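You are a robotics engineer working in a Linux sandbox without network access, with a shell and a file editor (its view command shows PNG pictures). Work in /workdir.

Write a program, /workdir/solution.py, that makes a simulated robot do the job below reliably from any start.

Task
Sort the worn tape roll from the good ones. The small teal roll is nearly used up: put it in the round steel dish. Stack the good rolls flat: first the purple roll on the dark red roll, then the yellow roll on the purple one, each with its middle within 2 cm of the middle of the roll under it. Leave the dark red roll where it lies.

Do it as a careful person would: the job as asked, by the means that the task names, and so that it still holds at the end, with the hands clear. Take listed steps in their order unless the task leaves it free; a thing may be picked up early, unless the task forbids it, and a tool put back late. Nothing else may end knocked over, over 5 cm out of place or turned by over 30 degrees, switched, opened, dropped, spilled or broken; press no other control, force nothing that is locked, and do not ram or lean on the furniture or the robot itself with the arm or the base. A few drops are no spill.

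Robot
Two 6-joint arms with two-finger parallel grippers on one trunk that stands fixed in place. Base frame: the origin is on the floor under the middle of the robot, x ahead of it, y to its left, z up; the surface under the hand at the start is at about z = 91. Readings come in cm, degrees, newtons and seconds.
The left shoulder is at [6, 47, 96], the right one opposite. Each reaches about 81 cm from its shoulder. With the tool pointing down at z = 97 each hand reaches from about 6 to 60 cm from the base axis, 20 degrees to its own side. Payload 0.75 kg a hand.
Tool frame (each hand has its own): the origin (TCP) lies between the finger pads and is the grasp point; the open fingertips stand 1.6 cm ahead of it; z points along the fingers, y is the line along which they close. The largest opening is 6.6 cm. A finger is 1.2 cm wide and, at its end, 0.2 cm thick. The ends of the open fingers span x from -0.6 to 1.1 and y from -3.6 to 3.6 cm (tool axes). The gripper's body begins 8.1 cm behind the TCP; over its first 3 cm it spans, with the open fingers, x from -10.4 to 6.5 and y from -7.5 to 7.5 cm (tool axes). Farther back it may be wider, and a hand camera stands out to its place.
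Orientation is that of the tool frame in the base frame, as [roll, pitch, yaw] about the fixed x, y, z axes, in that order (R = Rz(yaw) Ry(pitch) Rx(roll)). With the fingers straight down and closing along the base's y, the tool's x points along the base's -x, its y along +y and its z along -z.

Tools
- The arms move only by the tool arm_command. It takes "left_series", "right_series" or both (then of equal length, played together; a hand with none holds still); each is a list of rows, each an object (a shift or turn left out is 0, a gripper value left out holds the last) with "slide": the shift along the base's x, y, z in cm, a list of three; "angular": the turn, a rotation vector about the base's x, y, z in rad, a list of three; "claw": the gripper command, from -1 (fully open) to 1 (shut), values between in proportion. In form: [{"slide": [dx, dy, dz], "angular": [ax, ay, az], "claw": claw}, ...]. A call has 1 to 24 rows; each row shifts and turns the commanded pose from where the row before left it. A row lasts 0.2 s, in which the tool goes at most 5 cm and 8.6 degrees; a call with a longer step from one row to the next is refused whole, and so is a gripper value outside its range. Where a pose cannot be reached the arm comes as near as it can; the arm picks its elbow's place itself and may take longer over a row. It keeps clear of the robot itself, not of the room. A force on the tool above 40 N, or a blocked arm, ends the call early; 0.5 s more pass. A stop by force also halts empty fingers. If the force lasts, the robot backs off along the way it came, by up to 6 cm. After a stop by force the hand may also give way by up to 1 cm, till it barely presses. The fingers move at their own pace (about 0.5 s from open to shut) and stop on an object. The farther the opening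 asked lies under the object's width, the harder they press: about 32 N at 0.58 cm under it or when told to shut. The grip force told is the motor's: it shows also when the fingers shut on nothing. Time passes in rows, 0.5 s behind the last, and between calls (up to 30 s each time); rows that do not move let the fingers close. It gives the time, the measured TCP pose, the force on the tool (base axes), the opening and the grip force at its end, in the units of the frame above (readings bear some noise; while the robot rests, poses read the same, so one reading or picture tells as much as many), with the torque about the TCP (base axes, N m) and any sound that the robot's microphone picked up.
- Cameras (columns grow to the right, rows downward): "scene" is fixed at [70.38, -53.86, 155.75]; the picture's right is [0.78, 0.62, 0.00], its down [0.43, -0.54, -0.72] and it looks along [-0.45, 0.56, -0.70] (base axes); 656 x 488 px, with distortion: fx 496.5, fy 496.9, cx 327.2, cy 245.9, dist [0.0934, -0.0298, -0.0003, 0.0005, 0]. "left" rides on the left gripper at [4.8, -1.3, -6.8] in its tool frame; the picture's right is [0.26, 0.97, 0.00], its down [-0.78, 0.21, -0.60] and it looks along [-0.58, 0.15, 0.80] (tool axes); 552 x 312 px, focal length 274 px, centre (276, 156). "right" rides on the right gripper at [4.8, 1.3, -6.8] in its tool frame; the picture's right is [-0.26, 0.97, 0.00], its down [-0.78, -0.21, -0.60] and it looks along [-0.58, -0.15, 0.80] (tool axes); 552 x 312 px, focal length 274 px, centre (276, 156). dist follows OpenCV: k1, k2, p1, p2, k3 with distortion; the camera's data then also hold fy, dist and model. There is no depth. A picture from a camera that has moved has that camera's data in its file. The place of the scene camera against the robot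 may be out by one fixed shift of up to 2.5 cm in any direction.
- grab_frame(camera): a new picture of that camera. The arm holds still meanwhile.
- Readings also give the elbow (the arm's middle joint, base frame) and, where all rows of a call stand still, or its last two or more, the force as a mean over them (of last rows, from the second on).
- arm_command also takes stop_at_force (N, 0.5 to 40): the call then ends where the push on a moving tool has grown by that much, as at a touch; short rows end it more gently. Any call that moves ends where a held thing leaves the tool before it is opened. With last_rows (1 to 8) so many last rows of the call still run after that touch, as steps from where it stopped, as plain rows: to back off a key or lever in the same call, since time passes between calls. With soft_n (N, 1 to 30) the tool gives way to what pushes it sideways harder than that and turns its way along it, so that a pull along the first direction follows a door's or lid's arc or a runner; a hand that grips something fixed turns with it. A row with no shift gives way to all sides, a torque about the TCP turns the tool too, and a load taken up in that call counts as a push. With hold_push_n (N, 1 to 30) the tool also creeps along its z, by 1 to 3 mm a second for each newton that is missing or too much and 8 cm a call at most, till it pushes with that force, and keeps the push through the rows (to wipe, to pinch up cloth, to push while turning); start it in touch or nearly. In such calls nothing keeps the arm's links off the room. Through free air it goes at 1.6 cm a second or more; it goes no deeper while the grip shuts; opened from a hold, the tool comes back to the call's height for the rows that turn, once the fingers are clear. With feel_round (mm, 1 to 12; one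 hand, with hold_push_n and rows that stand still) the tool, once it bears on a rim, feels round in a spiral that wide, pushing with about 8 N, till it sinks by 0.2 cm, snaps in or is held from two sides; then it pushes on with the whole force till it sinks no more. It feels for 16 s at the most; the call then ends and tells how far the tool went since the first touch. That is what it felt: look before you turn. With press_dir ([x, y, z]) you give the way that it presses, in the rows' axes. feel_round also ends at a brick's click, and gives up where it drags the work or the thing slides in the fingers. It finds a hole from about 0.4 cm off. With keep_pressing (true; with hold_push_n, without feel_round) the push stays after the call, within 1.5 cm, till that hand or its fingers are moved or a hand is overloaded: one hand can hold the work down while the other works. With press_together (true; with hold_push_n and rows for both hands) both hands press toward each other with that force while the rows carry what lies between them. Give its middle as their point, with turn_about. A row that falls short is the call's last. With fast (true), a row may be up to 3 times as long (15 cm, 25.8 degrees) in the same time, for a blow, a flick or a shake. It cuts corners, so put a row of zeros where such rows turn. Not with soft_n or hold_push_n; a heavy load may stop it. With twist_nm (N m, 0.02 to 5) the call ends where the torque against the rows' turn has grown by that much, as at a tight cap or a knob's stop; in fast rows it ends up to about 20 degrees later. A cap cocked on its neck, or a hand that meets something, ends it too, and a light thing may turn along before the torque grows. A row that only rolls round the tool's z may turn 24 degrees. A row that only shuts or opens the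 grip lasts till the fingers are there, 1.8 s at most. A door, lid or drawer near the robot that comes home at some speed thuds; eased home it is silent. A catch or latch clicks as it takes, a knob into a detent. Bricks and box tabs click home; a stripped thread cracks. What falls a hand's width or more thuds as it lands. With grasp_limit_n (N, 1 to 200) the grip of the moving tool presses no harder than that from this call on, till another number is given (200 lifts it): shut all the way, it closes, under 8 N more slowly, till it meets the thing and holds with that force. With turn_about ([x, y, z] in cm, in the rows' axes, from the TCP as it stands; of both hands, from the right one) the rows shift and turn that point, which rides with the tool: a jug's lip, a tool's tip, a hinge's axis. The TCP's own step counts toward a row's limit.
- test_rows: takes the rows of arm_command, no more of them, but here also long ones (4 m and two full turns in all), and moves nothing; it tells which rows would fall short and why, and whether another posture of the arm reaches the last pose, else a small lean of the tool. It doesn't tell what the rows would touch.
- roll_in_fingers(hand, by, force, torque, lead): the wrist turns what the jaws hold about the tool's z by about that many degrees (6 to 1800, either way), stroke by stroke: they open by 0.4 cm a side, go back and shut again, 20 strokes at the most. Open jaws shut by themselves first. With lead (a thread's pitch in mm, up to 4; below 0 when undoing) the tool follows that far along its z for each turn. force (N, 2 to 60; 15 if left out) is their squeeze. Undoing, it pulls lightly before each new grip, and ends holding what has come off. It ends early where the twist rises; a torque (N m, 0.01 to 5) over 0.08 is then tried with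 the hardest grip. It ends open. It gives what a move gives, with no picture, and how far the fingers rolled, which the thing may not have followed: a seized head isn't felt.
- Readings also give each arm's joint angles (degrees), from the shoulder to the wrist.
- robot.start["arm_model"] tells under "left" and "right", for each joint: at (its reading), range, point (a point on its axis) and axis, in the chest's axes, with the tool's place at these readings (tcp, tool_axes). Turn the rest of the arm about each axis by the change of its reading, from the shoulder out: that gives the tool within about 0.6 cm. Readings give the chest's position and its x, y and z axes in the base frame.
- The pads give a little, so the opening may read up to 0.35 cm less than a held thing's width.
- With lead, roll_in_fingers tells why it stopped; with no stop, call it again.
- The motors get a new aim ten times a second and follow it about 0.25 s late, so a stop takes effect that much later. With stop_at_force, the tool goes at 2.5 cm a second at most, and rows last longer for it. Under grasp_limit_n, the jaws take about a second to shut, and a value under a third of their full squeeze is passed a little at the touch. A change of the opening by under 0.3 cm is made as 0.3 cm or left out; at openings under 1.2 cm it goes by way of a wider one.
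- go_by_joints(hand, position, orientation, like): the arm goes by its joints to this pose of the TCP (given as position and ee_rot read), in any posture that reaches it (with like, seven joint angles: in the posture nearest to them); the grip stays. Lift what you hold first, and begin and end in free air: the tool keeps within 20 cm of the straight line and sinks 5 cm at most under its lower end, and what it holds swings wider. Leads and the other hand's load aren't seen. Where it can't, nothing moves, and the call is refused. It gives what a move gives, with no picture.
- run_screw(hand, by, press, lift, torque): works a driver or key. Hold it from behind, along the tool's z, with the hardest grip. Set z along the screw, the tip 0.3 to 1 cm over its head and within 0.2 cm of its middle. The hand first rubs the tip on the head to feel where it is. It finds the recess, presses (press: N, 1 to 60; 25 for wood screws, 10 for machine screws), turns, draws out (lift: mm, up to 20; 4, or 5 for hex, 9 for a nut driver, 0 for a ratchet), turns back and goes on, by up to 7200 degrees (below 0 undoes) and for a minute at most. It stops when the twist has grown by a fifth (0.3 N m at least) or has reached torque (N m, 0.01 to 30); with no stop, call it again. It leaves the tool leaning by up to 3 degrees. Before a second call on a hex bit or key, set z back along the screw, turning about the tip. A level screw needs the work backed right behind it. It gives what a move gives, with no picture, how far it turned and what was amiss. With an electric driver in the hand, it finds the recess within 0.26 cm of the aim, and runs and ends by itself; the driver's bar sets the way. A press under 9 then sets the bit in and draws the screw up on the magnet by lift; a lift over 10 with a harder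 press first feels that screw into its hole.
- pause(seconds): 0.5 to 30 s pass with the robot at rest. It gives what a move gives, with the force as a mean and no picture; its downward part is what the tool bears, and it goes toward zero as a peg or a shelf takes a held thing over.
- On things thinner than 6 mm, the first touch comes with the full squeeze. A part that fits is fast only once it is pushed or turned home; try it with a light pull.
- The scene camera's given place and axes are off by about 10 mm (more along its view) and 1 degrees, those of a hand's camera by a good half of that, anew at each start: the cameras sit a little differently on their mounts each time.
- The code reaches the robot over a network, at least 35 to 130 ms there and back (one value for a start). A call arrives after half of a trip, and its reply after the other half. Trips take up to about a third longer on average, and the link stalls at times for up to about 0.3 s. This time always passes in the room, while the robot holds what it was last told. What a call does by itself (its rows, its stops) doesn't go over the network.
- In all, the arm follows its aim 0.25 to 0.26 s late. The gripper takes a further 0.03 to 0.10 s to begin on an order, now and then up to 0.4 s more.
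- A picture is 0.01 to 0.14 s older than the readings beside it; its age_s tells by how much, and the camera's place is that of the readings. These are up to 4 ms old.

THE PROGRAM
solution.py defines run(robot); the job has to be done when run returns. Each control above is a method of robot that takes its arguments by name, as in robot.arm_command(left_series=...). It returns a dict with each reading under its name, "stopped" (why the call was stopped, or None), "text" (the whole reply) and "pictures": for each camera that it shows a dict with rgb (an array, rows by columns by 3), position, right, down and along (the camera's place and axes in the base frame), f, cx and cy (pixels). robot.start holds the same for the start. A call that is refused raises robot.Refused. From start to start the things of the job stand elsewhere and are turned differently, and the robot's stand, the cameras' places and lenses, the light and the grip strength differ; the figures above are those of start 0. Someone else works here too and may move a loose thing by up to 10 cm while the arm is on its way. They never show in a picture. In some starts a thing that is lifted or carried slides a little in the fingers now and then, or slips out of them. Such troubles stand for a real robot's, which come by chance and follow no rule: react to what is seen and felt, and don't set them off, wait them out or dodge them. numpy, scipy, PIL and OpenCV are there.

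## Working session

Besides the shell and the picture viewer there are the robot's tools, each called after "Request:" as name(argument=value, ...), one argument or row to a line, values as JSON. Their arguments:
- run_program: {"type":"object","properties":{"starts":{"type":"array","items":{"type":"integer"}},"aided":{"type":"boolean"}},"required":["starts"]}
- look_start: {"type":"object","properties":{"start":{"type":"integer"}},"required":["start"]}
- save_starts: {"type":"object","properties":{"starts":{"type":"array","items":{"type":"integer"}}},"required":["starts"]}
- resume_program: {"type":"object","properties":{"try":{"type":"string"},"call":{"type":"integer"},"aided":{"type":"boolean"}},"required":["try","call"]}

Start 0 reads:
time: 0.0
left_position: [28.28, 6.53, 108.4]
left_ee_rot: [179.3, -0.3, 179.9]
left_wrist_force: [0.9, -1.0, 0.7]
left_ft_torque: [0.06, 0.05, 0.04]
left_opening: 6.6
left_gripper_force: 0.0
left_joint angles: [61.2, 23.3, 0.0, 52.9, 0.0, 104.6, 61.0]
left_elbow: [14.4, 31.8, 121.2]
right_position: [38.44, -31.56, 108.62]
right_ee_rot: [-179.7, -0.5, -180.0]
right_wrist_force: [-0.3, 0.1, -0.4]
right_ft_torque: [0.02, -0.08, 0.01]
right_opening: 6.6
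right_gripper_force: 0.0
right_joint angles: [25.5, 0.6, 0.0, 84.3, 0.0, 95.7, 25.4]
right_elbow: [11.61, -44.3, 125.89]
chest position: [-0.01, -0.02, 96.02]
chest axes: [[1.0, -0.0002, 0.0], [0.0002, 1.0, 0.0], [0.0, 0.0, 1.0]]
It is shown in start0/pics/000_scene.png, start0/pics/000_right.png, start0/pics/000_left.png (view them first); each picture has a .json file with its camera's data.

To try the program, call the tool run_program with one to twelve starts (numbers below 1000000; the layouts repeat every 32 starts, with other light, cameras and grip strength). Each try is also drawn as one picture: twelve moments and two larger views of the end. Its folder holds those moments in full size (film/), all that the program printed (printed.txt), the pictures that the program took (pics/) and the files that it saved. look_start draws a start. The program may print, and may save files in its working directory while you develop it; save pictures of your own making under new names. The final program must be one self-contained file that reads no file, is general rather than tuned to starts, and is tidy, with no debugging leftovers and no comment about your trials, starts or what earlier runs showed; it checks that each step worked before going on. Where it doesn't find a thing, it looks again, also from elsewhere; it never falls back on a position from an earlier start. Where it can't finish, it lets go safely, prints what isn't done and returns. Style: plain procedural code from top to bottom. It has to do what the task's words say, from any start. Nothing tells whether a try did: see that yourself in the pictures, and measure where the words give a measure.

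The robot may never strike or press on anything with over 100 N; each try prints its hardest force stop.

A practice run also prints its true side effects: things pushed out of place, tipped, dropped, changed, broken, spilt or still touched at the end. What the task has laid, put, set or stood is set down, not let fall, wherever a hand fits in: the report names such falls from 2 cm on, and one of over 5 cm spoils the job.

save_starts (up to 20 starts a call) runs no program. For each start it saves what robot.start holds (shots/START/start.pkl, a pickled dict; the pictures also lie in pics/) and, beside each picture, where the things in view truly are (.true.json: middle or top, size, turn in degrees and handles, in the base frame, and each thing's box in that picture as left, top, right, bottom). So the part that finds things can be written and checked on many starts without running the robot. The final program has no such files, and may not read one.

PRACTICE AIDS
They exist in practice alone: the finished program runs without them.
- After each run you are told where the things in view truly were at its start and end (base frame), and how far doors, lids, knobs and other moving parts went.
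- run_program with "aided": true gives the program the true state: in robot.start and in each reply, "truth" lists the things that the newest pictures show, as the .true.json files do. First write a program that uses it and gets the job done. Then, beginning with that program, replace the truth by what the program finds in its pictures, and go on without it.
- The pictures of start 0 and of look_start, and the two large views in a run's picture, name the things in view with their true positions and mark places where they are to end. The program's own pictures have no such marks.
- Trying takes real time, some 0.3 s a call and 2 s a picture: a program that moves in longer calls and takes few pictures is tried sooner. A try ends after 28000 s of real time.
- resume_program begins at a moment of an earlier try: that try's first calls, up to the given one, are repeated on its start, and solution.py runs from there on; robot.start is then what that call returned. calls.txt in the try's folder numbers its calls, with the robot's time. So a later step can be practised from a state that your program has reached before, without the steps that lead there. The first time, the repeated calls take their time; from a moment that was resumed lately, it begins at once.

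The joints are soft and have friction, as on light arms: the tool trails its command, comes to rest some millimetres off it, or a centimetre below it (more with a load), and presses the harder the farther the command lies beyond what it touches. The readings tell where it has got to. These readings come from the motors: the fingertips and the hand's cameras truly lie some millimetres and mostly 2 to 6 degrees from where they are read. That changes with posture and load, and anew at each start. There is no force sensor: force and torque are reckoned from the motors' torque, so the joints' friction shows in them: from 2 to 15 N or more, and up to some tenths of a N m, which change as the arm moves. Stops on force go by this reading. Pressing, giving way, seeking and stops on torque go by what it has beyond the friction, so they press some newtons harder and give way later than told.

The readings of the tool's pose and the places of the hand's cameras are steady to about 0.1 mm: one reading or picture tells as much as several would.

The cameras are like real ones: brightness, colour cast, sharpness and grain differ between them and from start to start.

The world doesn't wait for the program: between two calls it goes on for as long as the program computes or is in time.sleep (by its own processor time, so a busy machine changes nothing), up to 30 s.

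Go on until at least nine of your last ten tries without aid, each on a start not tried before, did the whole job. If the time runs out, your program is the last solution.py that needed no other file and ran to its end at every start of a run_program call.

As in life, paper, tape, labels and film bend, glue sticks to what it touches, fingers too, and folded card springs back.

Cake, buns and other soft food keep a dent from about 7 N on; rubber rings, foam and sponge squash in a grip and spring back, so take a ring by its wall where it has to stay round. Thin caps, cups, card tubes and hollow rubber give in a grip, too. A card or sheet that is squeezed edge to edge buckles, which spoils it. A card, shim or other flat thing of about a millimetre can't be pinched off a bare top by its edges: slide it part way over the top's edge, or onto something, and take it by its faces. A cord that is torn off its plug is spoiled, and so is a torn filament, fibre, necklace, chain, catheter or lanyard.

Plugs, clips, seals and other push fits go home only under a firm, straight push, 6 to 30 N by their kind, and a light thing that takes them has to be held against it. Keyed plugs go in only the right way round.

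```bash
cd /workdir; ls -laR . | head -50; cat start0/pics/*.json; nproc; free -g; python3 -c "import cv2, scipy, numpy; print(cv2.__version__, scipy.__version__, numpy.__version__)"
```

```text
.:
total 16
drwxr-xr-x  4 agent agent 4096 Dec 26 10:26 .
drwxr-xr-x 22 root  root  4096 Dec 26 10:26 ..
drwxr-xr-x  2 agent agent 4096 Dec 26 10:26 pics
drwxr-xr-x  3 agent agent 4096 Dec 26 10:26 start0

./pics:
total 8
drwxr-xr-x 2 agent agent 4096 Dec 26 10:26 .
drwxr-xr-x 4 agent agent 4096 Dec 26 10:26 ..

./start0:
total 12
drwxr-xr-x 3 agent agent 4096 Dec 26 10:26 .
drwxr-xr-x 4 agent agent 4096 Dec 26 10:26 ..
drwxr-xr-x 2 agent agent 4096 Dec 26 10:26 pics

./start0/pics:
total 896
drwxr-xr-x 2 agent agent   4096 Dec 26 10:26 .
drwxr-xr-x 3 agent agent   4096 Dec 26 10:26 ..
-rw-r--r-- 1 agent agent    193 Jan  1  1970 000_left.json
-rw-r--r-- 1 agent agent 213813 Jan  1  1970 000_left.png
-rw-r--r-- 1 agent agent    199 Jan  1  1970 000_right.json
-rw-r--r-- 1 agent agent 246357 Jan  1  1970 000_right.png
-rw-r--r-- 1 agent agent    275 Jan  1  1970 000_scene.json
-rw-r--r-- 1 agent agent 426679 Jan  1  1970 000_scene.png
{"position": [23.55, 5.13, 115.2], "right": [-0.2556, 0.9667, 0.0124], "down": [0.7793, 0.1984, 0.5944], "along": [0.5721, 0.1616, -0.804], "f": 274.5, "cx": 276.0, "cy": 156.0, "age_s": 0.105}{"position": [33.78, -30.21, 115.52], "right": [0.2552, 0.9668, -0.0074], "down": [0.7811, -0.2017, 0.5909], "along": [0.5699, -0.1565, -0.8067], "f": 274.5, "cx": 276.0, "cy": 156.0, "age_s": 0.111}{"position": [70.38, -53.86, 155.75], "right": [0.7823, 0.6229, 0.0], "down": [0.4334, -0.5443, -0.7182], "along": [-0.4474, 0.5619, -0.6958], "f": 496.5, "cx": 327.2, "cy": 245.9, "fy": 496.9, "dist": [0.0934, -0.0298, -0.0003, 0.0005, 0], "model": "radial", "age_s":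 0.116}2
               total        used        free      shared  buff/cache   available
Mem:               3           0           3           0           0           3
Swap:              0           0           0
4.12.0 1.16.1 2.3.5
```

View /workdir/start0/pics/000_scene.png

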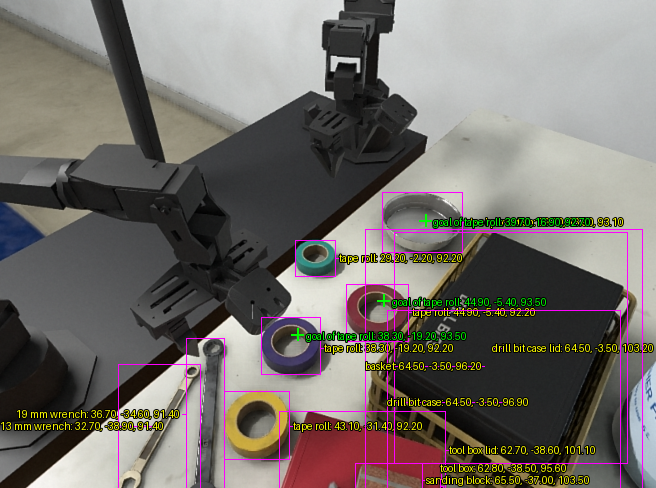

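View /workdir/start0/pics/000_right.png

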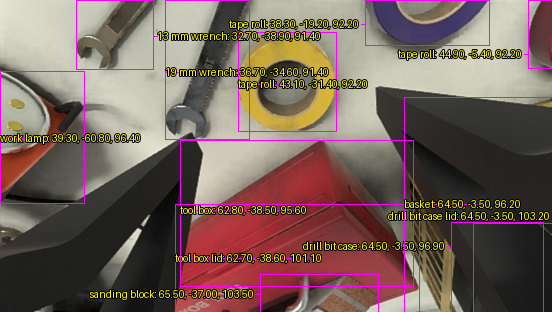

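View /workdir/start0/pics/000_left.png

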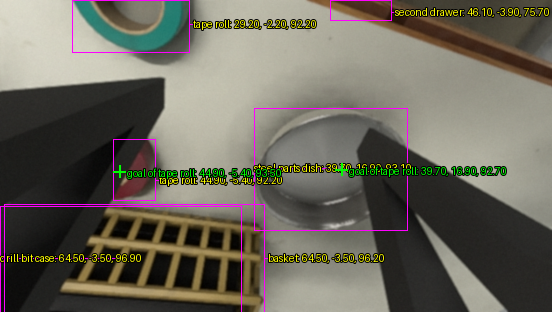

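Request:
save_starts(
  starts=[0,1,2,3,4,5,6,7,8,9,10,11,12,13,14,15,16,17,18,19],
)

```text
shots/0: start.pkl, pics/000_scene.true.json, pics/000_right.true.json, pics/000_left.true.json
shots/1: start.pkl, pics/000_scene.true.json, pics/000_right.true.json, pics/000_left.true.json
shots/2: start.pkl, pics/000_scene.true.json, pics/000_right.true.json, pics/000_left.true.json
shots/3: start.pkl, pics/000_scene.true.json, pics/000_right.true.json, pics/000_left.true.json
shots/4: start.pkl, pics/000_scene.true.json, pics/000_right.true.json, pics/000_left.true.json
shots/5: start.pkl, pics/000_scene.true.json, pics/000_right.true.json, pics/000_left.true.json
shots/6: start.pkl, pics/000_scene.true.json, pics/000_right.true.json, pics/000_left.true.json
shots/7: start.pkl, pics/000_scene.true.json, pics/000_right.true.json, pics/000_left.true.json
shots/8: start.pkl, pics/000_scene.true.json, pics/000_right.true.json, pics/000_left.true.json
shots/9: start.pkl, pics/000_scene.true.json, pics/000_right.true.json, pics/000_left.true.json
shots/10: start.pkl, pics/000_scene.true.json, pics/000_right.true.json, pics/000_left.true.json
shots/11: start.pkl, pics/000_scene.true.json, pics/000_right.true.json, pics/000_left.true.json
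shots/12: start.pkl, pics/000_scene.true.json, pics/000_right.true.json, pics/000_left.true.json
shots/13: start.pkl, pics/000_scene.true.json, pics/000_right.true.json, pics/000_left.true.json
shots/14: start.pkl, pics/000_scene.true.json, pics/000_right.true.json, pics/000_left.true.json
shots/15: start.pkl, pics/000_scene.true.json, pics/000_right.true.json, pics/000_left.true.json
shots/16: start.pkl, pics/000_scene.true.json, pics/000_right.true.json, pics/000_left.true.json
shots/17: start.pkl, pics/000_scene.true.json, pics/000_right.true.json, pics/000_left.true.json
shots/18: start.pkl, pics/000_scene.true.json, pics/000_right.true.json, pics/000_left.true.json
shots/19: start.pkl, pics/000_scene.true.json, pics/000_right.true.json, pics/000_left.true.json
```

```bash
cd /workdir; ls shots/0 shots/0/pics; cat shots/0/pics/000_scene.true.json; echo; python3 -c "
import pickle, pprint
d=pickle.load(open('shots/0/start.pkl','rb'))
for k,v in d.items():
    if k=='pictures':
        for c,p in v.items(): print(c,{a:(b if a!='rgb' else b.shape) for a,b in p.items()})
    else: print(k, ':', v)
"
```

```text
shots/0:
pics
start.pkl

shots/0/pics:
000_left.json
000_left.png
000_left.true.json
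000_right.json
000_right.png
000_right.true.json
000_scene.json
000_scene.png
000_scene.true.json
{"time_s": 0.0, "things": [{"name": "tape roll", "centre": [29.2, -2.2, 92.2], "size": [6.7, 6.7, 2.4], "yaw": -90.0, "tilt": 0, "foot_top_z": [91.0, 93.4], "box": [295, 240, 335, 276]}, {"name": "steel parts dish", "centre": [39.7, 16.9, 93.1], "size": [15.0, 14.6, 4.2], "yaw": -47.0, "tilt": 0, "foot_top_z": [91.0, 95.2], "box": [382, 192, 462, 252]}, {"name": "tape roll", "centre": [38.3, -19.2, 92.2], "size": [8.3, 8.3, 2.4], "yaw": -12.0, "tilt": 0, "foot_top_z": [91.0, 93.4], "box": [261, 317, 320, 374]}, {"name": "tape roll", "centre": [44.9, -5.4, 92.2], "size": [9.2, 9.2, 2.4], "yaw": 6.0, "tilt": 0, "foot_top_z": [91.0, 93.4], "box": [346, 284, 408, 341]}, {"name": "tape roll", "centre": [43.1, -31.4, 92.2], "size": [7.8, 7.8, 2.4], "yaw": -104.0, "tilt": 0, "foot_top_z": [91.0, 93.4], "box": [224, 391, 289, 459]}, {"name": "19 mm wrench", "centre": [36.7, -34.6, 91.4], "size": [25.1, 4.0, 0.9], "yaw": -46.0, "tilt": 0, "foot_top_z": [91.0, 91.9], "box": [186, 338, 224, 495]}, {"name": "13 mm wrench", "centre": [32.7, -38.9, 91.4], "size": [18.3, 2.7, 0.7], "yaw": -68.0, "tilt": 0, "foot_top_z": [91.0, 91.7], "box": [118, 364, 200, 493]}, {"name": "tool box lid", "centre": [62.7, -38.6, 101.1], "handles": [[55.0, -41.7, 100.8]], "moves": "turns", "axis": [-0.37, 0.93, 0.0], "pivot": [70.2, -35.5, 100.2], "now": -0.0, "shut_open": [0.0, 105.0], "box": [279, 411, 445, 494]}, {"name": "sanding block", "centre": [65.5, -37.0, 103.5], "size": [17.0, 6.6, 3.4], "yaw": -66.0, "tilt": 0, "foot_top_z": [101.8, 105.2], "box": [355, 463, 422, 494]}, {"name": "tool box", "centre": [62.8, -38.5, 95.6], "size": [26.0, 16.0, 9.2], "yaw": -68.0, "tilt": 0, "foot_top_z": [91.0, 100.2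], "box": [440, 486, 443, 494]}, {"name": "work lamp", "centre": [39.3, -60.8, 96.4], "size": [22.8, 10.4, 10.8], "yaw": -66.0, "tilt": 0, "foot_top_z": [91.0, 101.8]}, {"name": "drill bit case lid", "centre": [64.5, -3.5, 103.2], "handles": [[54.6, -3.9, 103.0]], "moves": "turns", "axis": [-0.03, 1.0, 0.0], "pivot": [74.0, -3.2, 102.4], "now": -0.0, "shut_open": [0.0, 105.0], "box": [394, 232, 627, 463]}, {"name": "second drawer", "centre": [46.1, -3.9, 75.7], "handles": [[25.6, -3.9, 70.0]], "moves": "slides", "axis": [-1.0, 0.0, 0.0], "now": 0.0, "shut_open": [0.0, 42.0]}, {"name": "drill bit case", "centre": [64.5, -3.5, 96.9], "size": [30.0, 19.0, 10.9], "yaw": -88.0, "tilt": 0, "foot_top_z": [91.5, 102.4], "box": [387, 310, 620, 499]}, {"name": "basket", "centre": [64.5, -3.5, 96.2], "size": [34.8, 23.8, 10.5], "yaw": -88.0, "tilt": 0, "foot_top_z": [91.0, 101.5], "box": [365, 229, 642, 499]}]}
stopped : None
text : time: 0.0
left_position: [28.28, 6.53, 108.4]
left_ee_rot: [179.3, -0.3, 179.9]
left_wrist_force: [0.9, -1.0, 0.7]
left_ft_torque: [0.06, 0.05, 0.04]
left_opening: 6.6
left_gripper_force: 0.0
left_joint angles: [61.2, 23.3, 0.0, 52.9, 0.0, 104.6, 61.0]
left_elbow: [14.4, 31.8, 121.2]
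right_position: [38.44, -31.56, 108.62]
right_ee_rot: [-179.7, -0.5, -180.0]
right_wrist_force: [-0.3, 0.1, -0.4]
right_ft_torque: [0.02, -0.08, 0.01]
right_opening: 6.6
right_gripper_force: 0.0
right_joint angles: [25.5, 0.6, 0.0, 84.3, 0.0, 95.7, 25.4]
right_elbow: [11.61, -44.3, 125.89]
chest position: [-0.01, -0.02, 96.02]
chest axes: [[1.0, -0.0002, 0.0], [0.0002, 1.0, 0.0], [0.0, 0.0, 1.0]]
time : 0.0
left_position : [28.28, 6.53, 108.4]
left_ee_rot : [179.3, -0.3, 179.9]
left_wrist_force : [0.9, -1.0, 0.7]
left_ft_torque : [0.06, 0.05, 0.04]
left_opening : 6.6
left_gripper_force : 0.0
left_joint angles : [61.2, 23.3, 0.0, 52.9, 0.0, 104.6, 61.0]
left_elbow : [14.4, 31.8, 121.2]
right_position : [38.44, -31.56, 108.62]
right_ee_rot : [-179.7, -0.5, -180.0]
right_wrist_force : [-0.3, 0.1, -0.4]
right_ft_torque : [0.02, -0.08, 0.01]
right_opening : 6.6
right_gripper_force : 0.0
right_joint angles : [25.5, 0.6, 0.0, 84.3, 0.0, 95.7, 25.4]
right_elbow : [11.61, -44.3, 125.89]
chest position : [-0.01, -0.02, 96.02]
chest axes : [[1.0, -0.0002, 0.0], [0.0002, 1.0, 0.0], [0.0, 0.0, 1.0]]
scene {'position': array([ 70.38, -53.86, 155.75]), 'right': array([0.7823, 0.6229, 0.    ]), 'down': array([ 0.4334, -0.5443, -0.7182]), 'along': array([-0.4474,  0.5619, -0.6958]), 'f': 496.5, 'cx': 327.2, 'cy': 245.9, 'fy': 496.9, 'dist': array([ 0.0934, -0.0298, -0.0003,  0.0005,  0.    ]), 'model': 'radial', 'age_s': 0.116, 'rgb': (488, 656, 3)}
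right {'position': array([ 33.78, -30.21, 115.52]), 'right': array([ 0.2552,  0.9668, -0.0074]), 'down': array([ 0.7811, -0.2017,  0.5909]), 'along': array([ 0.5699, -0.1565, -0.8067]), 'f': 274.5, 'cx': 276.0, 'cy': 156.0, 'age_s': 0.111, 'rgb': (312, 552, 3)}
left {'position': array([ 23.55,   5.13, 115.2 ]), 'right': array([-0.2556,  0.9667,  0.0124]), 'down': array([0.7793, 0.1984, 0.5944]), 'along': array([ 0.5721,  0.1616, -0.804 ]), 'f': 274.5, 'cx': 276.0, 'cy': 156.0, 'age_s': 0.105, 'rgb': (312, 552, 3)}
arm_model : {'left': {'at': [61.17, 23.29, 0.0, 52.88, -0.02, 104.59, 61.05], 'range': [[-175.0, 175.0], [-104.0, 70.0], [0.0, 0.0], [2.0, 178.0], [-175.0, 175.0], [-105.0, 126.0], [-175.0, 175.0]], 'point': [[6.0, 47.0, -4.81], [6.0, 47.0, 0.0], [6.0, 47.0, 0.0], [14.36, 31.82, 25.2], [23.72, 14.8, 29.98], [28.4, 6.3, 32.37], [28.34, 6.42, 21.9]], 'axis': [[0.0, 0.0, -1.0], [0.8761, 0.4822, 0.0], [0.0, 0.0, 0.0], [0.8761, 0.4822, 0.0], [-0.4682, 0.8507, -0.2391], [0.876, 0.4823, 0.0004], [0.006, -0.0117, 0.9999]], 'slides': [False, False, False, False, False, False, False], 'tcp': [28.29, 6.53, 12.4], 'tool_axes': [[-1.0, 0.0013, 0.0053], [0.0014, 0.9999, 0.0117], [-0.0052, 0.0117, -0.9999]]}, 'right': {'at': [25.5, 0.57, 0.0, 84.33, -0.02, 95.66, 25.44], 'range': [[-175.0, 175.0], [-104.0, 70.0], [0.0, 0.0], [2.0, 178.0], [-175.0, 175.0], [-105.0, 126.0], [-175.0, 175.0]], 'point': [[6.0, -47.0, -4.8], [6.0, -47.0, 0.0], [6.0, -47.0, 0.0], [11.64, -44.31, 29.94], [29.62, -35.73, 31.72], [38.61, -31.45, 32.61], [38.52, -31.49, 22.13]], 'axis': [[0.0, 0.0, 1.0], [-0.4305, 0.9026, 0.0], [0.0, 0.0, 0.0], [-0.4305, 0.9026, 0.0], [0.899, 0.4287, 0.0889], [-0.4304, 0.9026, -0.0004], [-0.0087, -0.0046, -1.0]], 'slides': [False, False, False, False, False, False, False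], 'tcp': [38.45, -31.54, 12.63], 'tool_axes': [[-1.0, -0.0001, 0.0079], [-0.0001, 1.0, -0.0046], [-0.0079, -0.0046, -1.0]]}}
```

Request:
save_starts(
  starts=[20,21,22,23,24,25,26,27,28,29,30,31],
)

```text
shots/20: start.pkl, pics/000_scene.true.json, pics/000_right.true.json, pics/000_left.true.json
shots/21: start.pkl, pics/000_scene.true.json, pics/000_right.true.json, pics/000_left.true.json
shots/22: start.pkl, pics/000_scene.true.json, pics/000_right.true.json, pics/000_left.true.json
shots/23: start.pkl, pics/000_scene.true.json, pics/000_right.true.json, pics/000_left.true.json
shots/24: start.pkl, pics/000_scene.true.json, pics/000_right.true.json, pics/000_left.true.json
shots/25: start.pkl, pics/000_scene.true.json, pics/000_right.true.json, pics/000_left.true.json
shots/26: start.pkl, pics/000_scene.true.json, pics/000_right.true.json, pics/000_left.true.json
shots/27: start.pkl, pics/000_scene.true.json, pics/000_right.true.json, pics/000_left.true.json
shots/28: start.pkl, pics/000_scene.true.json, pics/000_right.true.json, pics/000_left.true.json
shots/29: start.pkl, pics/000_scene.true.json, pics/000_right.true.json, pics/000_left.true.json
shots/30: start.pkl, pics/000_scene.true.json, pics/000_right.true.json, pics/000_left.true.json
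shots/31: start.pkl, pics/000_scene.true.json, pics/000_right.true.json, pics/000_left.true.json
```

```bash
cd /workdir; mkdir -p dev; cat > dev/sheet.py <<'E'
import pickle, numpy as np, cv2, sys
def load(s): return pickle.load(open(f'/workdir/shots/{s}/start.pkl','rb'))
if __name__=='__main__':
    for name,ss in (('a',range(0,6)),('b',range(6,12)),('c',range(12,18))):
        ims=[]
        for s in ss:
            im=load(s)['pictures']['scene']['rgb'][...,::-1].copy()
            im=cv2.resize(im,(656,488))
            cv2.putText(im,str(s),(5,25),0,0.9,(0,0,255),2); ims.append(im)
        cv2.imwrite(f'dev/sheet_{name}.png',np.vstack([np.hstack(ims[:3]),np.hstack(ims[3:])]))
E
python3 dev/sheet.py
```

```text
(no output)
```

View /workdir/dev/sheet_a.png

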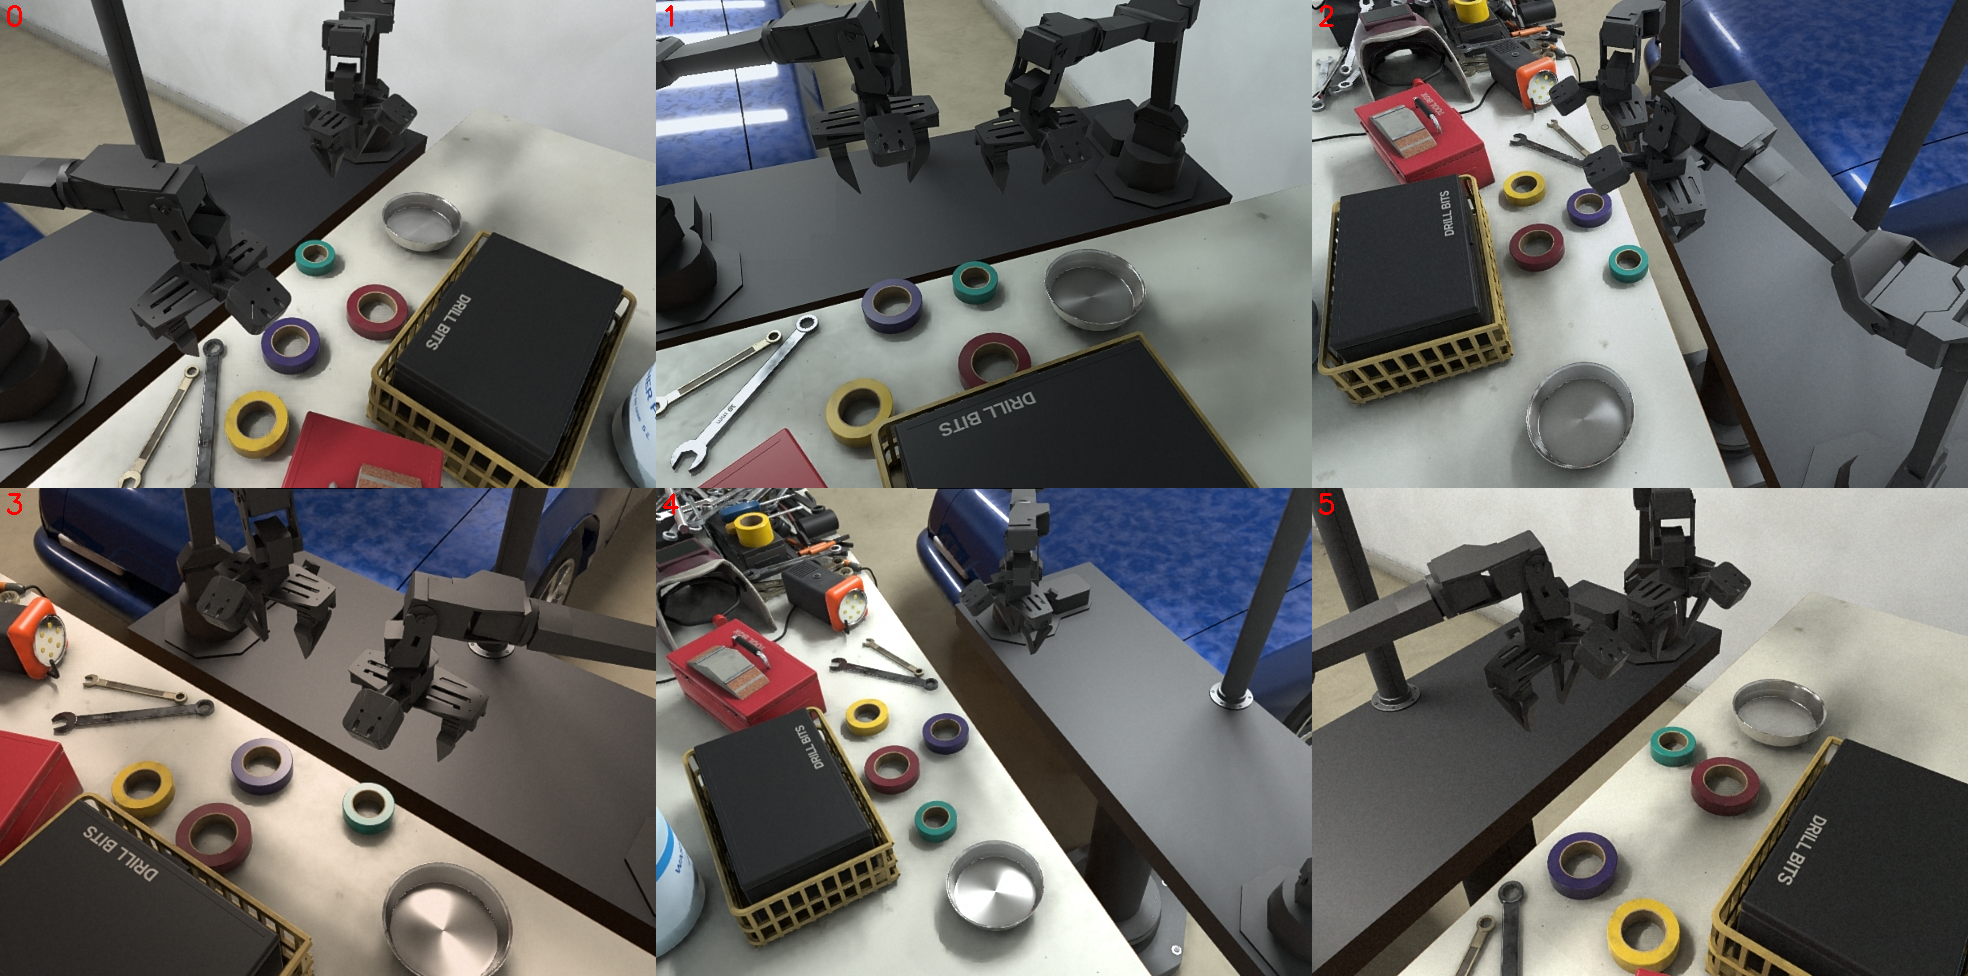

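View /workdir/dev/sheet_b.png

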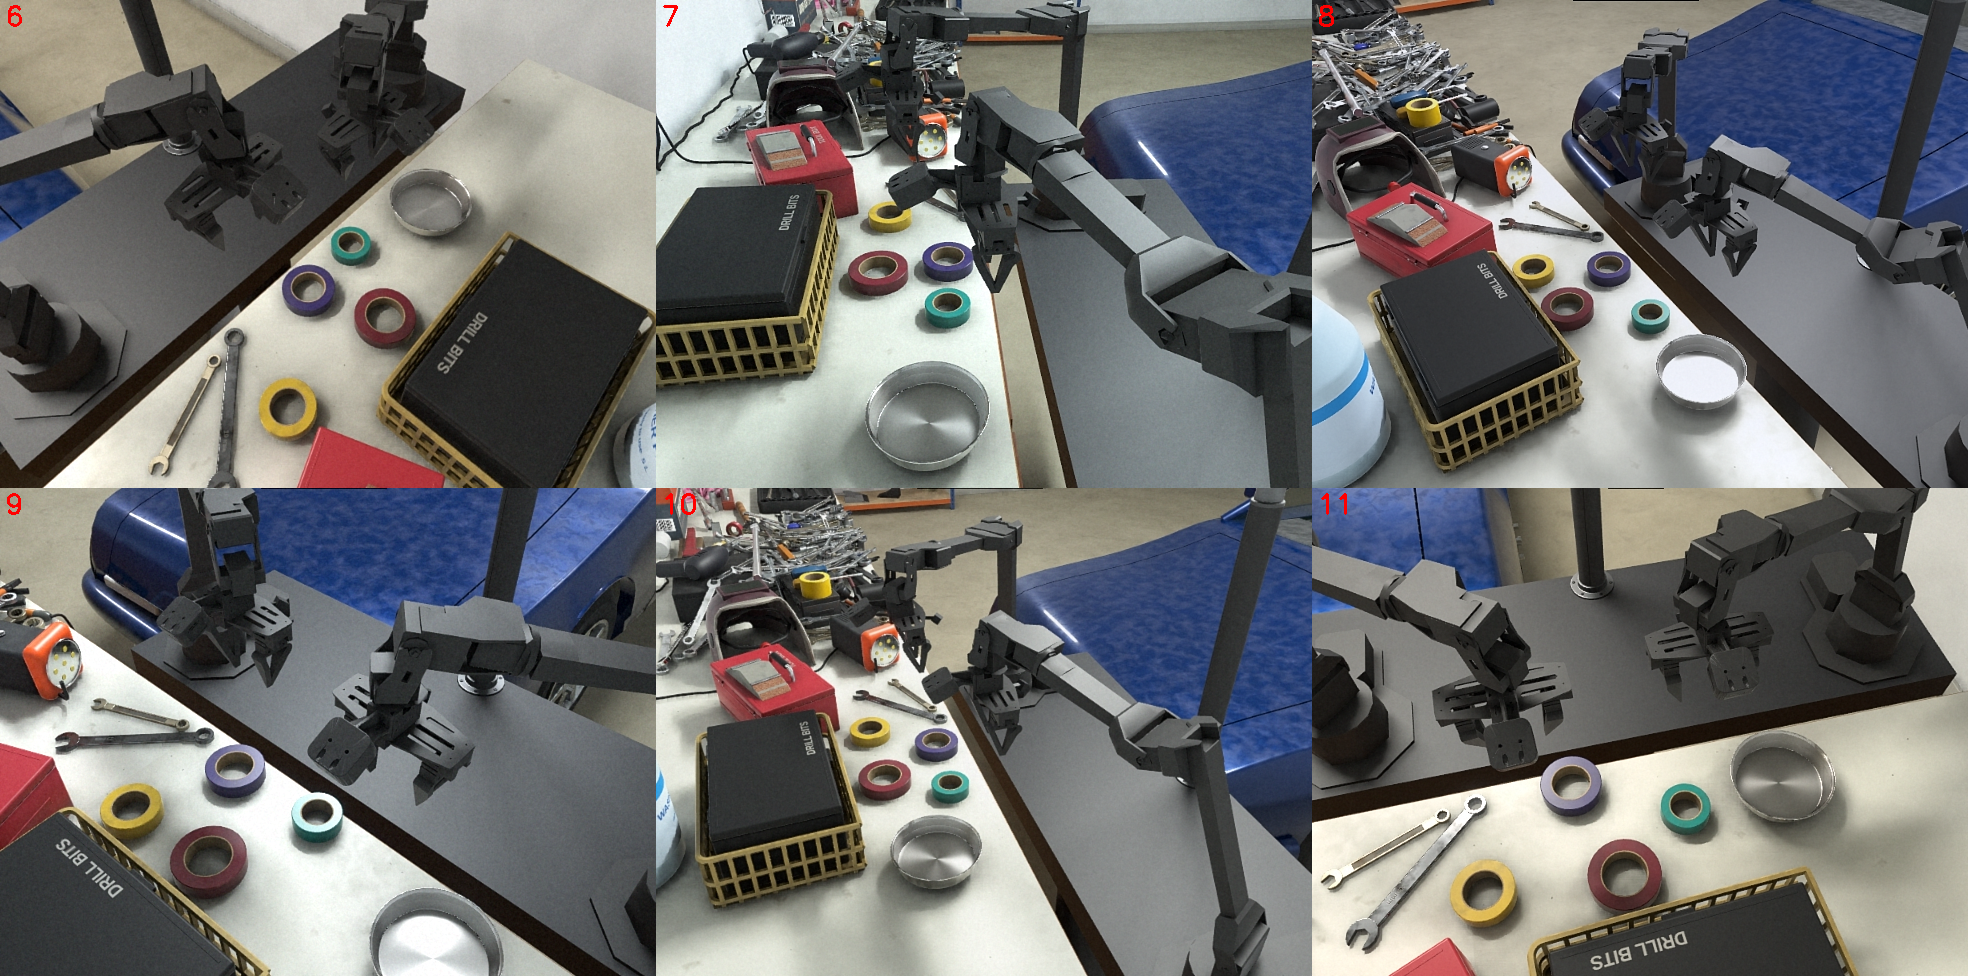

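```bash
cd /workdir; cat > dev/tab.py <<'E'
import json, pickle, numpy as np
from collections import Counter
names=Counter()
for s in range(32):
    d=pickle.load(open(f'shots/{s}/start.pkl','rb'))
    t=json.load(open(f'shots/{s}/pics/000_scene.true.json'))['things']
    rolls=sorted([x for x in t if x['name']=='tape roll'],key=lambda x:x['size'][0])
    dish=[x for x in t if 'dish' in x['name']]
    for x in t: names[x['name']]+=1
    print(s,' '.join(f"({x['centre'][0]:.0f},{x['centre'][1]:.0f}) {x['size'][0]}x{x['size'][2]}{'' if 'box' in x else '!'}" for x in rolls),'| dish',[(x['centre'][:2],x['size'],x['foot_top_z']) for x in dish],'L',np.round(d['left_position']),'R',np.round(d['right_position']), 'cam',np.round(d['pictures']['scene']['position']))
print(names)
E
python3 dev/tab.py
```

```text
0 (29,-2) 6.7x2.4 (43,-31) 7.8x2.4 (38,-19) 8.3x2.4 (45,-5) 9.2x2.4 | dish [([39.7, 16.9], [15.0, 14.6, 4.2], [91.0, 95.2])] L [ 28.   7. 108.] R [ 38. -32. 109.] cam [ 70. -54. 156.]
1 (30,-1) 6.7x2.4 (46,-22) 7.8x2.4 (30,-14) 8.3x2.4 (46,-4) 9.2x2.4 | dish [([38.8, 15.1], [15.0, 14.6, 4.2], [91.0, 95.2])] L [ 28.   7. 108.] R [ 26. -13. 113.] cam [ 84. -21. 156.]
2 (30,1) 6.7x2.4 (45,-25) 7.8x2.4 (33,-15) 8.3x2.4 (45,-8) 9.2x2.4 | dish [([43.6, 26.4], [15.0, 14.6, 4.2], [91.0, 95.2])] L [ 27.  11. 112.] R [ 26. -12. 108.] cam [ 43.  58. 166.]
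3 (30,6) 6.7x2.4 (46,-22) 7.8x2.4 (33,-11) 8.3x2.4 (46,-8) 9.2x2.4 | dish [([38.9, 22.7], [15.0, 14.6, 4.2], [91.0, 95.2])] L [ 27.   9. 108.] R [ 26. -12. 111.] cam [ 73.  32. 166.]
4 (53,6) 6.7x2.4 (54,-23) 7.8x2.4 (42,-12) 8.3x2.4 (55,-8) 9.2x2.4 | dish [([50.0, 22.9], [15.0, 14.6, 4.2], [91.0, 95.2])] L [ 34.  70. 107.] R [ 26. -13. 109.] cam [ 74.  71. 182.]
5 (36,12) 6.7x2.4 (51,-17) 7.8x2.4 (39,-14) 8.3x2.4 (47,10) 9.2x2.4 | dish [([45.9, 27.8], [15.0, 14.6, 4.2], [91.0, 95.2])] L [ 31.  16. 109.] R [ 28.  -7. 108.] cam [ 70. -47. 153.]
6 (32,-1) 6.7x2.4 (44,-29) 7.8x2.4 (32,-13) 8.3x2.4 (45,-8) 9.2x2.4 | dish [([36.7, 15.6], [15.0, 14.6, 4.2], [91.0, 95.2])] L [ 29.   4. 108.] R [ 28. -21. 115.] cam [ 62. -43. 167.]
7 (34,-3) 6.7x2.4 (44,-31) 7.8x2.4 (33,-16) 8.3x2.4 (45,-13) 9.2x2.4 | dish [([36.4, 18.5], [15.0, 14.6, 4.2], [91.0, 95.2])] L [ 28.   8. 108.] R [ 39. -31. 109.] cam [ 33.  66. 149.]
8 (38,-3) 6.7x2.4 (51,-27) 7.8x2.4 (38,-20) 8.3x2.4 (50,-13) 9.2x2.4 | dish [([38.4, 14.4], [15.0, 14.6, 4.2], [91.0, 95.2])] L [ 29.   5. 108.] R [ 29. -20. 113.] cam [ 82.  74. 175.]
9 (30,4) 6.7x2.4 (46,-17) 7.8x2.4 (31,-12) 8.3x2.4 (44,-2) 9.2x2.4 | dish [([35.9, 27.7], [15.0, 14.6, 4.2], [91.0, 95.2])] L [ 31.  17. 111.] R [ 26. -12. 109.] cam [ 72.  44. 164.]
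10 (34,-2) 6.7x2.4 (45,-25) 7.8x2.4 (33,-16) 8.3x2.4 (45,-8) 9.2x2.4 | dish [([40.8, 15.3], [15.0, 14.6, 4.2], [91.0, 95.2])] L [ 28.   7. 108.] R [ 35. -24. 109.] cam [ 57.  88. 169.]
11 (37,3) 6.7x2.4 (43,-27) 7.8x2.4 (30,-13) 8.3x2.4 (45,-8) 9.2x2.4 | dish [([36.1, 17.5], [15.0, 14.6, 4.2], [91.0, 95.2])] L [ 28.   8. 109.] R [ 30. -18. 109.] cam [ 73. -15. 172.]
12 (32,-1) 6.7x2.4 (42,-28) 7.8x2.4 (30,-17) 8.3x2.4 (45,-8) 9.2x2.4 | dish [([37.7, 17.8], [15.0, 14.6, 4.2], [91.0, 95.2])] L [ 29.   3. 108.] R [ 34. -25. 109.] cam [ 73.  13. 171.]
13 (40,10) 6.7x2.4 (52,-17) 7.8x2.4 (44,-4) 8.3x2.4 (55,2) 9.2x2.4 | dish [([47.0, 25.7], [15.0, 14.6, 4.2], [91.0, 95.2])] L [ 31.  17. 109.] R [ 28.  -7. 111.] cam [ 67. -51. 150.]
14 (30,-3) 6.7x2.4 (46,-22) 7.8x2.4 (33,-16) 8.3x2.4 (45,-8) 9.2x2.4 | dish [([38.2, 14.0], [15.0, 14.6, 4.2], [91.0, 95.2])] L [ 29.   4. 108.] R [ 37. -27. 109.] cam [-17. -43. 154.]
15 (36,-0) 6.7x2.4 (50,-25) 7.8x2.4 (35,-18) 8.3x2.4 (48,-11) 9.2x2.4 | dish [([43.6, 13.4], [15.0, 14.6, 4.2], [91.0, 95.2])] L [ 28.   7. 108.] R [ 36. -29. 109.] cam [ 90. -16. 158.]
16 (31,7) 6.7x2.4 (46,-17) 7.8x2.4 (33,-13) 8.3x2.4 (41,3) 9.2x2.4 | dish [([36.2, 25.5], [15.0, 14.6, 4.2], [91.0, 95.2])] L [ 31.  17. 109.] R [ 26. -12. 109.] cam [ 78.  48. 154.]
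17 (35,6) 6.7x2.4 (45,-25) 7.8x2.4 (32,-18) 8.3x2.4 (45,-8) 9.2x2.4 | dish [([39.2, 24.1], [15.0, 14.6, 4.2], [91.0, 95.2])] L [ 28.   8. 108.] R [ 26. -12. 109.] cam [ 77.  16. 171.]
18 (31,-1) 6.7x2.4 (44,-29) 7.8x2.4 (31,-14) 8.3x2.4 (43,-4) 9.2x2.4 | dish [([33.8, 14.8], [15.0, 14.6, 4.2], [91.0, 95.2])] L [ 29.   5. 108.] R [ 34. -24. 109.] cam [ 75.   1. 170.]
19 (30,4) 6.7x2.4 (46,-22) 7.8x2.4 (31,-10) 8.3x2.4 (45,-4) 9.2x2.4 | dish [([34.3, 22.9], [15.0, 14.6, 4.2], [91.0, 95.2])] L [ 28.   9. 108.] R [ 32. -16. 109.] cam [ 71.  57. 149.]
20 (30,-2) 6.7x2.4 (44,-26) 7.8x2.4 (32,-15) 8.3x2.4 (45,-8) 9.2x2.4 | dish [([34.4, 15.0], [15.0, 14.6, 4.2], [91.0, 95.2])] L [ 29.   5. 108.] R [ 29. -20. 114.] cam [ 84.  -2. 162.]
21 (29,6) 6.7x2.4 (46,-22) 7.8x2.4 (32,-12) 8.3x2.4 (45,-8) 9.2x2.4 | dish [([37.1, 23.0], [15.0, 14.6, 4.2], [91.0, 95.2])] L [ 28.   7. 108.] R [ 30. -19. 109.] cam [ 76. -37. 158.]
22 (31,6) 6.7x2.4 (44,-32) 7.8x2.4 (33,-15) 8.3x2.4 (45,-13) 9.2x2.4 | dish [([42.2, 19.8], [15.0, 14.6, 4.2], [91.0, 95.2])] L [ 28.   7. 111.] R [ 28. -21. 112.] cam [ 68. -62. 148.]
23 (35,9) 6.7x2.4 (49,-26) 7.8x2.4 (42,-12) 8.3x2.4 (48,1) 9.2x2.4 | dish [([49.0, 17.0], [15.0, 14.6, 4.2], [91.0, 95.2])] L [ 27.  11. 108.] R [ 31. -17. 111.] cam [ 71.  40. 160.]
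24 (32,6) 6.7x2.4 (46,-12) 7.8x2.4 (32,-9) 8.3x2.4 (45,2) 9.2x2.4 | dish [([39.8, 32.2], [15.0, 14.6, 4.2], [91.0, 95.2])] L [ 26.  13. 109.] R [ 27. -10. 108.] cam [ 76.  76. 192.]
25 (31,6) 6.7x2.4 (46,-22) 7.8x2.4 (34,-14) 8.3x2.4 (45,-8) 9.2x2.4 | dish [([44.0, 12.0], [15.0, 14.6, 4.2], [91.0, 95.2])] L [ 28.   7. 108.] R [ 34. -24. 109.] cam [ 74.  63. 183.]
26 (29,11) 6.7x2.4 (45,-23) 7.8x2.4 (31,-18) 8.3x2.4 (39,-4) 9.2x2.4 | dish [([44.0, 12.0], [15.0, 14.6, 4.2], [91.0, 95.2])] L [ 27.  10. 109.] R [ 26. -13. 109.] cam [ 80. -43. 145.]
27 (31,9) 6.7x2.4 (43,-20) 7.8x2.4 (35,-6) 8.3x2.4 (42,6) 9.2x2.4 | dish [([39.7, 22.4], [15.0, 14.6, 4.2], [91.0, 95.2])] L [ 27.  12. 109.] R [ 27. -11. 109.] cam [ 76. -45. 148.]
28 (41,5) 6.7x2.4 (54,-21) 7.8x2.4 (42,-13) 8.3x2.4 (55,-8) 9.2x2.4 | dish [([54.0, 12.0], [15.0, 14.6, 4.2], [91.0, 95.2])] L [ 28.   8. 108.] R [ 27. -12. 109.] cam [ 58.  46. 160.]
29 (36,1) 6.7x2.4 (48,-20) 7.8x2.4 (36,-14) 8.3x2.4 (50,-8) 9.2x2.4 | dish [([41.7, 20.7], [15.0, 14.6, 4.2], [91.0, 95.2])] L [ 28.   9. 108.] R [ 26. -12. 113.] cam [ 74. -49. 146.]
30 (36,0) 6.7x2.4 (48,-30) 7.8x2.4 (36,-16) 8.3x2.4 (50,-8) 9.2x2.4 | dish [([45.0, 16.8], [15.0, 14.6, 4.2], [91.0, 95.2])] L [ 28.   9. 109.] R [ 31. -18. 109.] cam [ 69.  47. 156.]
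31 (38,2) 6.7x2.4 (43,-24) 7.8x2.4 (35,-10) 8.3x2.4 (50,-8) 9.2x2.4 | dish [([45.5, 22.7], [15.0, 14.6, 4.2], [91.0, 95.2])] L [ 28.   7. 108.] R [ 31. -17. 109.] cam [ 76. -32. 162.]
Counter({'tape roll': 128, 'steel parts dish': 32, '19 mm wrench': 32, '13 mm wrench': 32, 'drill bit case lid': 30, 'second drawer': 30, 'drill bit case': 26, 'basket': 26, 'tool box lid': 21, 'tool box': 19, 'sanding block': 12, 'work lamp': 10, 'lamp button': 1})
```

```bash
cd /workdir; cat > dev/sheet2.py <<'E'
import pickle, numpy as np, cv2, sys
def load(s): return pickle.load(open(f'/workdir/shots/{s}/start.pkl','rb'))
ims=[]
for s in range(12,32):
    im=load(s)['pictures']['scene']['rgb'][...,::-1].copy()
    im=cv2.resize(im,(400,298),interpolation=cv2.INTER_AREA)
    cv2.putText(im,str(s),(5,25),0,0.9,(0,0,255),2); ims.append(im)
cv2.imwrite(f'dev/sheet_c.png',np.vstack([np.hstack(ims[i*5:i*5+5]) for i in range(4)]))
E
python3 dev/sheet2.py
cat > dev/tab2.py <<'E'
import json, pickle, numpy as np
for s in range(32):
    d=pickle.load(open(f'shots/{s}/start.pkl','rb'))
    T={}
    for c in ('scene','left','right'):
        for x in json.load(open(f'shots/{s}/pics/000_{c}.true.json'))['things']:
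            T[x['name']]=x
    print(s,[(n,T[n]['centre'][:2],T[n]['yaw']) for n in ('basket','tool box') if n in T], T['tape roll']['foot_top_z'], d['chest position'], {c:(p['rgb'].shape[:2],p['f']) for c,p in d['pictures'].items()}, d['arm_model']['left']['point'][0][:2])
E
python3 dev/tab2.py
```

```text
0 [('basket', [64.5, -3.5], -88.0), ('tool box', [62.8, -38.5], -68.0)] [91.0, 93.4] [-0.01, -0.02, 96.02] {'scene': ((488, 656), 496.5), 'right': ((312, 552), 274.5), 'left': ((312, 552), 274.5)} [6.0, 47.0]
1 [('basket', [64.5, -3.5], -88.0)] [91.0, 93.4] [0.0, 0.0, 96.02] {'scene': ((488, 656), 553.2), 'right': ((312, 552), 274.5), 'left': ((312, 552), 274.5)} [6.0, 47.0]
2 [('basket', [64.5, -3.5], -88.0)] [91.0, 93.4] [0.02, -0.0, 96.02] {'scene': ((488, 656), 505.3), 'right': ((312, 552), 274.5), 'left': ((312, 552), 274.5)} [6.0, 47.0]
3 [('basket', [64.5, -3.5], -88.0)] [91.0, 93.4] [-0.01, -0.01, 96.01] {'scene': ((488, 656), 638.4), 'right': ((312, 552), 274.5), 'left': ((312, 552), 274.5)} [6.0, 47.0]
4 [] [91.0, 93.4] [-0.0, 0.0, 96.01] {'scene': ((488, 656), 640.2), 'right': ((312, 552), 274.5), 'left': ((312, 552), 274.5)} [6.0, 47.0]
5 [('basket', [69.5, 1.5], -88.0)] [91.0, 93.4] [0.02, -0.02, 96.0] {'scene': ((488, 656), 592.7), 'right': ((312, 552), 274.5), 'left': ((312, 552), 274.5)} [6.0, 47.0]
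6 [('basket', [64.5, -3.5], -88.0), ('tool box', [62.8, -38.5], -68.0)] [91.0, 93.4] [0.01, -0.0, 96.01] {'scene': ((488, 656), 500.6), 'right': ((312, 552), 274.5), 'left': ((312, 552), 274.5)} [6.0, 47.0]
7 [('basket', [64.5, -8.5], -88.0), ('tool box', [62.8, -43.5], -68.0)] [91.0, 93.4] [-0.01, -0.01, 95.98] {'scene': ((488, 656), 544.0), 'right': ((312, 552), 274.5), 'left': ((312, 552), 274.5)} [6.0, 47.0]
8 [] [91.0, 93.4] [-0.01, -0.01, 95.98] {'scene': ((488, 656), 640.2), 'right': ((312, 552), 274.5), 'left': ((312, 552), 274.5)} [6.0, 47.0]
9 [('basket', [64.5, 1.5], -88.0)] [91.0, 93.4] [-0.01, -0.01, 96.0] {'scene': ((488, 656), 640.2), 'right': ((312, 552), 274.5), 'left': ((312, 552), 274.5)} [6.0, 47.0]
10 [('basket', [64.5, -3.5], -88.0), ('tool box', [62.8, -38.5], -68.0)] [91.0, 93.4] [-0.01, -0.01, 95.98] {'scene': ((488, 656), 640.2), 'right': ((312, 552), 274.5), 'left': ((312, 552), 274.5)} [6.0, 47.0]
11 [('basket', [64.5, -3.5], -88.0), ('tool box', [62.8, -38.5], -68.0)] [91.0, 93.4] [-0.0, -0.0, 96.0] {'scene': ((488, 656), 622.3), 'right': ((312, 552), 274.5), 'left': ((312, 552), 274.5)} [6.0, 47.0]
12 [('basket', [64.5, -3.5], -88.0), ('tool box', [62.8, -38.5], -68.0)] [91.0, 93.4] [-0.03, -0.02, 95.99] {'scene': ((488, 656), 616.5), 'right': ((312, 552), 274.5), 'left': ((312, 552), 274.5)} [6.0, 47.0]
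13 [] [91.0, 93.4] [0.01, 0.02, 96.01] {'scene': ((488, 656), 533.5), 'right': ((312, 552), 274.5), 'left': ((312, 552), 274.5)} [6.0, 47.0]
14 [('basket', [64.5, -3.5], -88.0), ('tool box', [62.8, -38.5], -68.0)] [91.0, 93.4] [-0.0, 0.02, 96.0] {'scene': ((488, 656), 640.2), 'right': ((312, 552), 274.5), 'left': ((312, 552), 274.5)} [6.0, 47.0]
15 [('basket', [69.5, -3.5], -88.0), ('tool box', [67.8, -38.5], -68.0)] [91.0, 93.4] [-0.0, -0.01, 96.0] {'scene': ((488, 656), 587.8), 'right': ((312, 552), 274.5), 'left': ((312, 552), 274.5)} [6.0, 47.0]
16 [('basket', [64.5, 1.5], -88.0), ('tool box', [62.8, -33.5], -68.0)] [91.0, 93.4] [-0.01, 0.0, 96.0] {'scene': ((488, 656), 640.2), 'right': ((312, 552), 274.5), 'left': ((312, 552), 274.5)} [6.0, 47.0]
17 [('basket', [64.5, -3.5], -88.0)] [91.0, 93.4] [0.01, 0.01, 96.01] {'scene': ((488, 656), 605.8), 'right': ((312, 552), 274.5), 'left': ((312, 552), 274.5)} [6.0, 47.0]
18 [('basket', [64.5, -3.5], -88.0), ('tool box', [62.8, -38.5], -68.0)] [91.0, 93.4] [-0.0, 0.02, 95.99] {'scene': ((488, 656), 640.2), 'right': ((312, 552), 274.5), 'left': ((312, 552), 274.5)} [6.0, 47.0]
19 [('basket', [64.5, -3.5], -88.0), ('tool box', [62.8, -38.5], -68.0)] [91.0, 93.4] [-0.0, 0.0, 96.0] {'scene': ((488, 656), 640.2), 'right': ((312, 552), 274.5), 'left': ((312, 552), 274.5)} [6.0, 47.0]
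20 [('basket', [64.5, -3.5], -88.0), ('tool box', [62.8, -38.5], -68.0)] [91.0, 93.4] [-0.01, 0.01, 96.0] {'scene': ((488, 656), 640.2), 'right': ((312, 552), 274.5), 'left': ((312, 552), 274.5)} [6.0, 47.0]
21 [('basket', [64.5, -3.5], -88.0), ('tool box', [62.8, -38.5], -68.0)] [91.0, 93.4] [0.01, -0.01, 96.01] {'scene': ((488, 656), 515.0), 'right': ((312, 552), 274.5), 'left': ((312, 552), 274.5)} [6.0, 47.0]
22 [('basket', [64.5, -3.5], -88.0), ('tool box', [62.8, -38.5], -68.0)] [91.0, 93.4] [0.01, -0.0, 95.99] {'scene': ((488, 656), 520.3), 'right': ((312, 552), 274.5), 'left': ((312, 552), 274.5)} [6.0, 47.0]
23 [('tool box', [67.8, -33.5], -68.0)] [91.0, 93.4] [0.0, 0.01, 96.01] {'scene': ((488, 656), 623.6), 'right': ((312, 552), 274.5), 'left': ((312, 552), 274.5)} [6.0, 47.0]
24 [('basket', [64.5, 6.5], -88.0), ('tool box', [62.8, -28.5], -68.0)] [91.0, 93.4] [-0.02, 0.0, 95.99] {'scene': ((488, 656), 640.2), 'right': ((312, 552), 274.5), 'left': ((312, 552), 274.5)} [6.0, 47.0]
25 [('basket', [64.5, -3.5], -88.0), ('tool box', [62.8, -38.5], -68.0)] [91.0, 93.4] [-0.01, 0.01, 96.02] {'scene': ((488, 656), 640.2), 'right': ((312, 552), 274.5), 'left': ((312, 552), 274.5)} [6.0, 47.0]
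26 [('basket', [64.5, -3.5], -88.0)] [91.0, 93.4] [0.01, -0.02, 96.01] {'scene': ((488, 656), 604.3), 'right': ((312, 552), 274.5), 'left': ((312, 552), 274.5)} [6.0, 47.0]
27 [('basket', [64.5, 6.5], -88.0), ('tool box', [62.8, -28.5], -68.0)] [91.0, 93.4] [0.0, -0.01, 95.99] {'scene': ((488, 656), 545.9), 'right': ((312, 552), 274.5), 'left': ((312, 552), 274.5)} [6.0, 47.0]
28 [] [91.0, 93.4] [0.01, -0.0, 96.0] {'scene': ((488, 656), 606.7), 'right': ((312, 552), 274.5), 'left': ((312, 552), 274.5)} [6.0, 47.0]
29 [] [91.0, 93.4] [0.0, 0.0, 96.0] {'scene': ((488, 656), 561.4), 'right': ((312, 552), 274.5), 'left': ((312, 552), 274.5)} [6.0, 47.0]
30 [('basket', [69.5, -3.5], -88.0)] [91.0, 93.4] [0.0, -0.02, 96.02] {'scene': ((488, 656), 624.5), 'right': ((312, 552), 274.5), 'left': ((312, 552), 274.5)} [6.0, 47.0]
31 [('basket', [69.5, -3.5], -88.0), ('tool box', [67.8, -38.5], -68.0)] [91.0, 93.4] [0.0, -0.01, 96.0] {'scene': ((488, 656), 525.0), 'right': ((312, 552), 274.5), 'left': ((312, 552), 274.5)} [6.0, 47.0]
```

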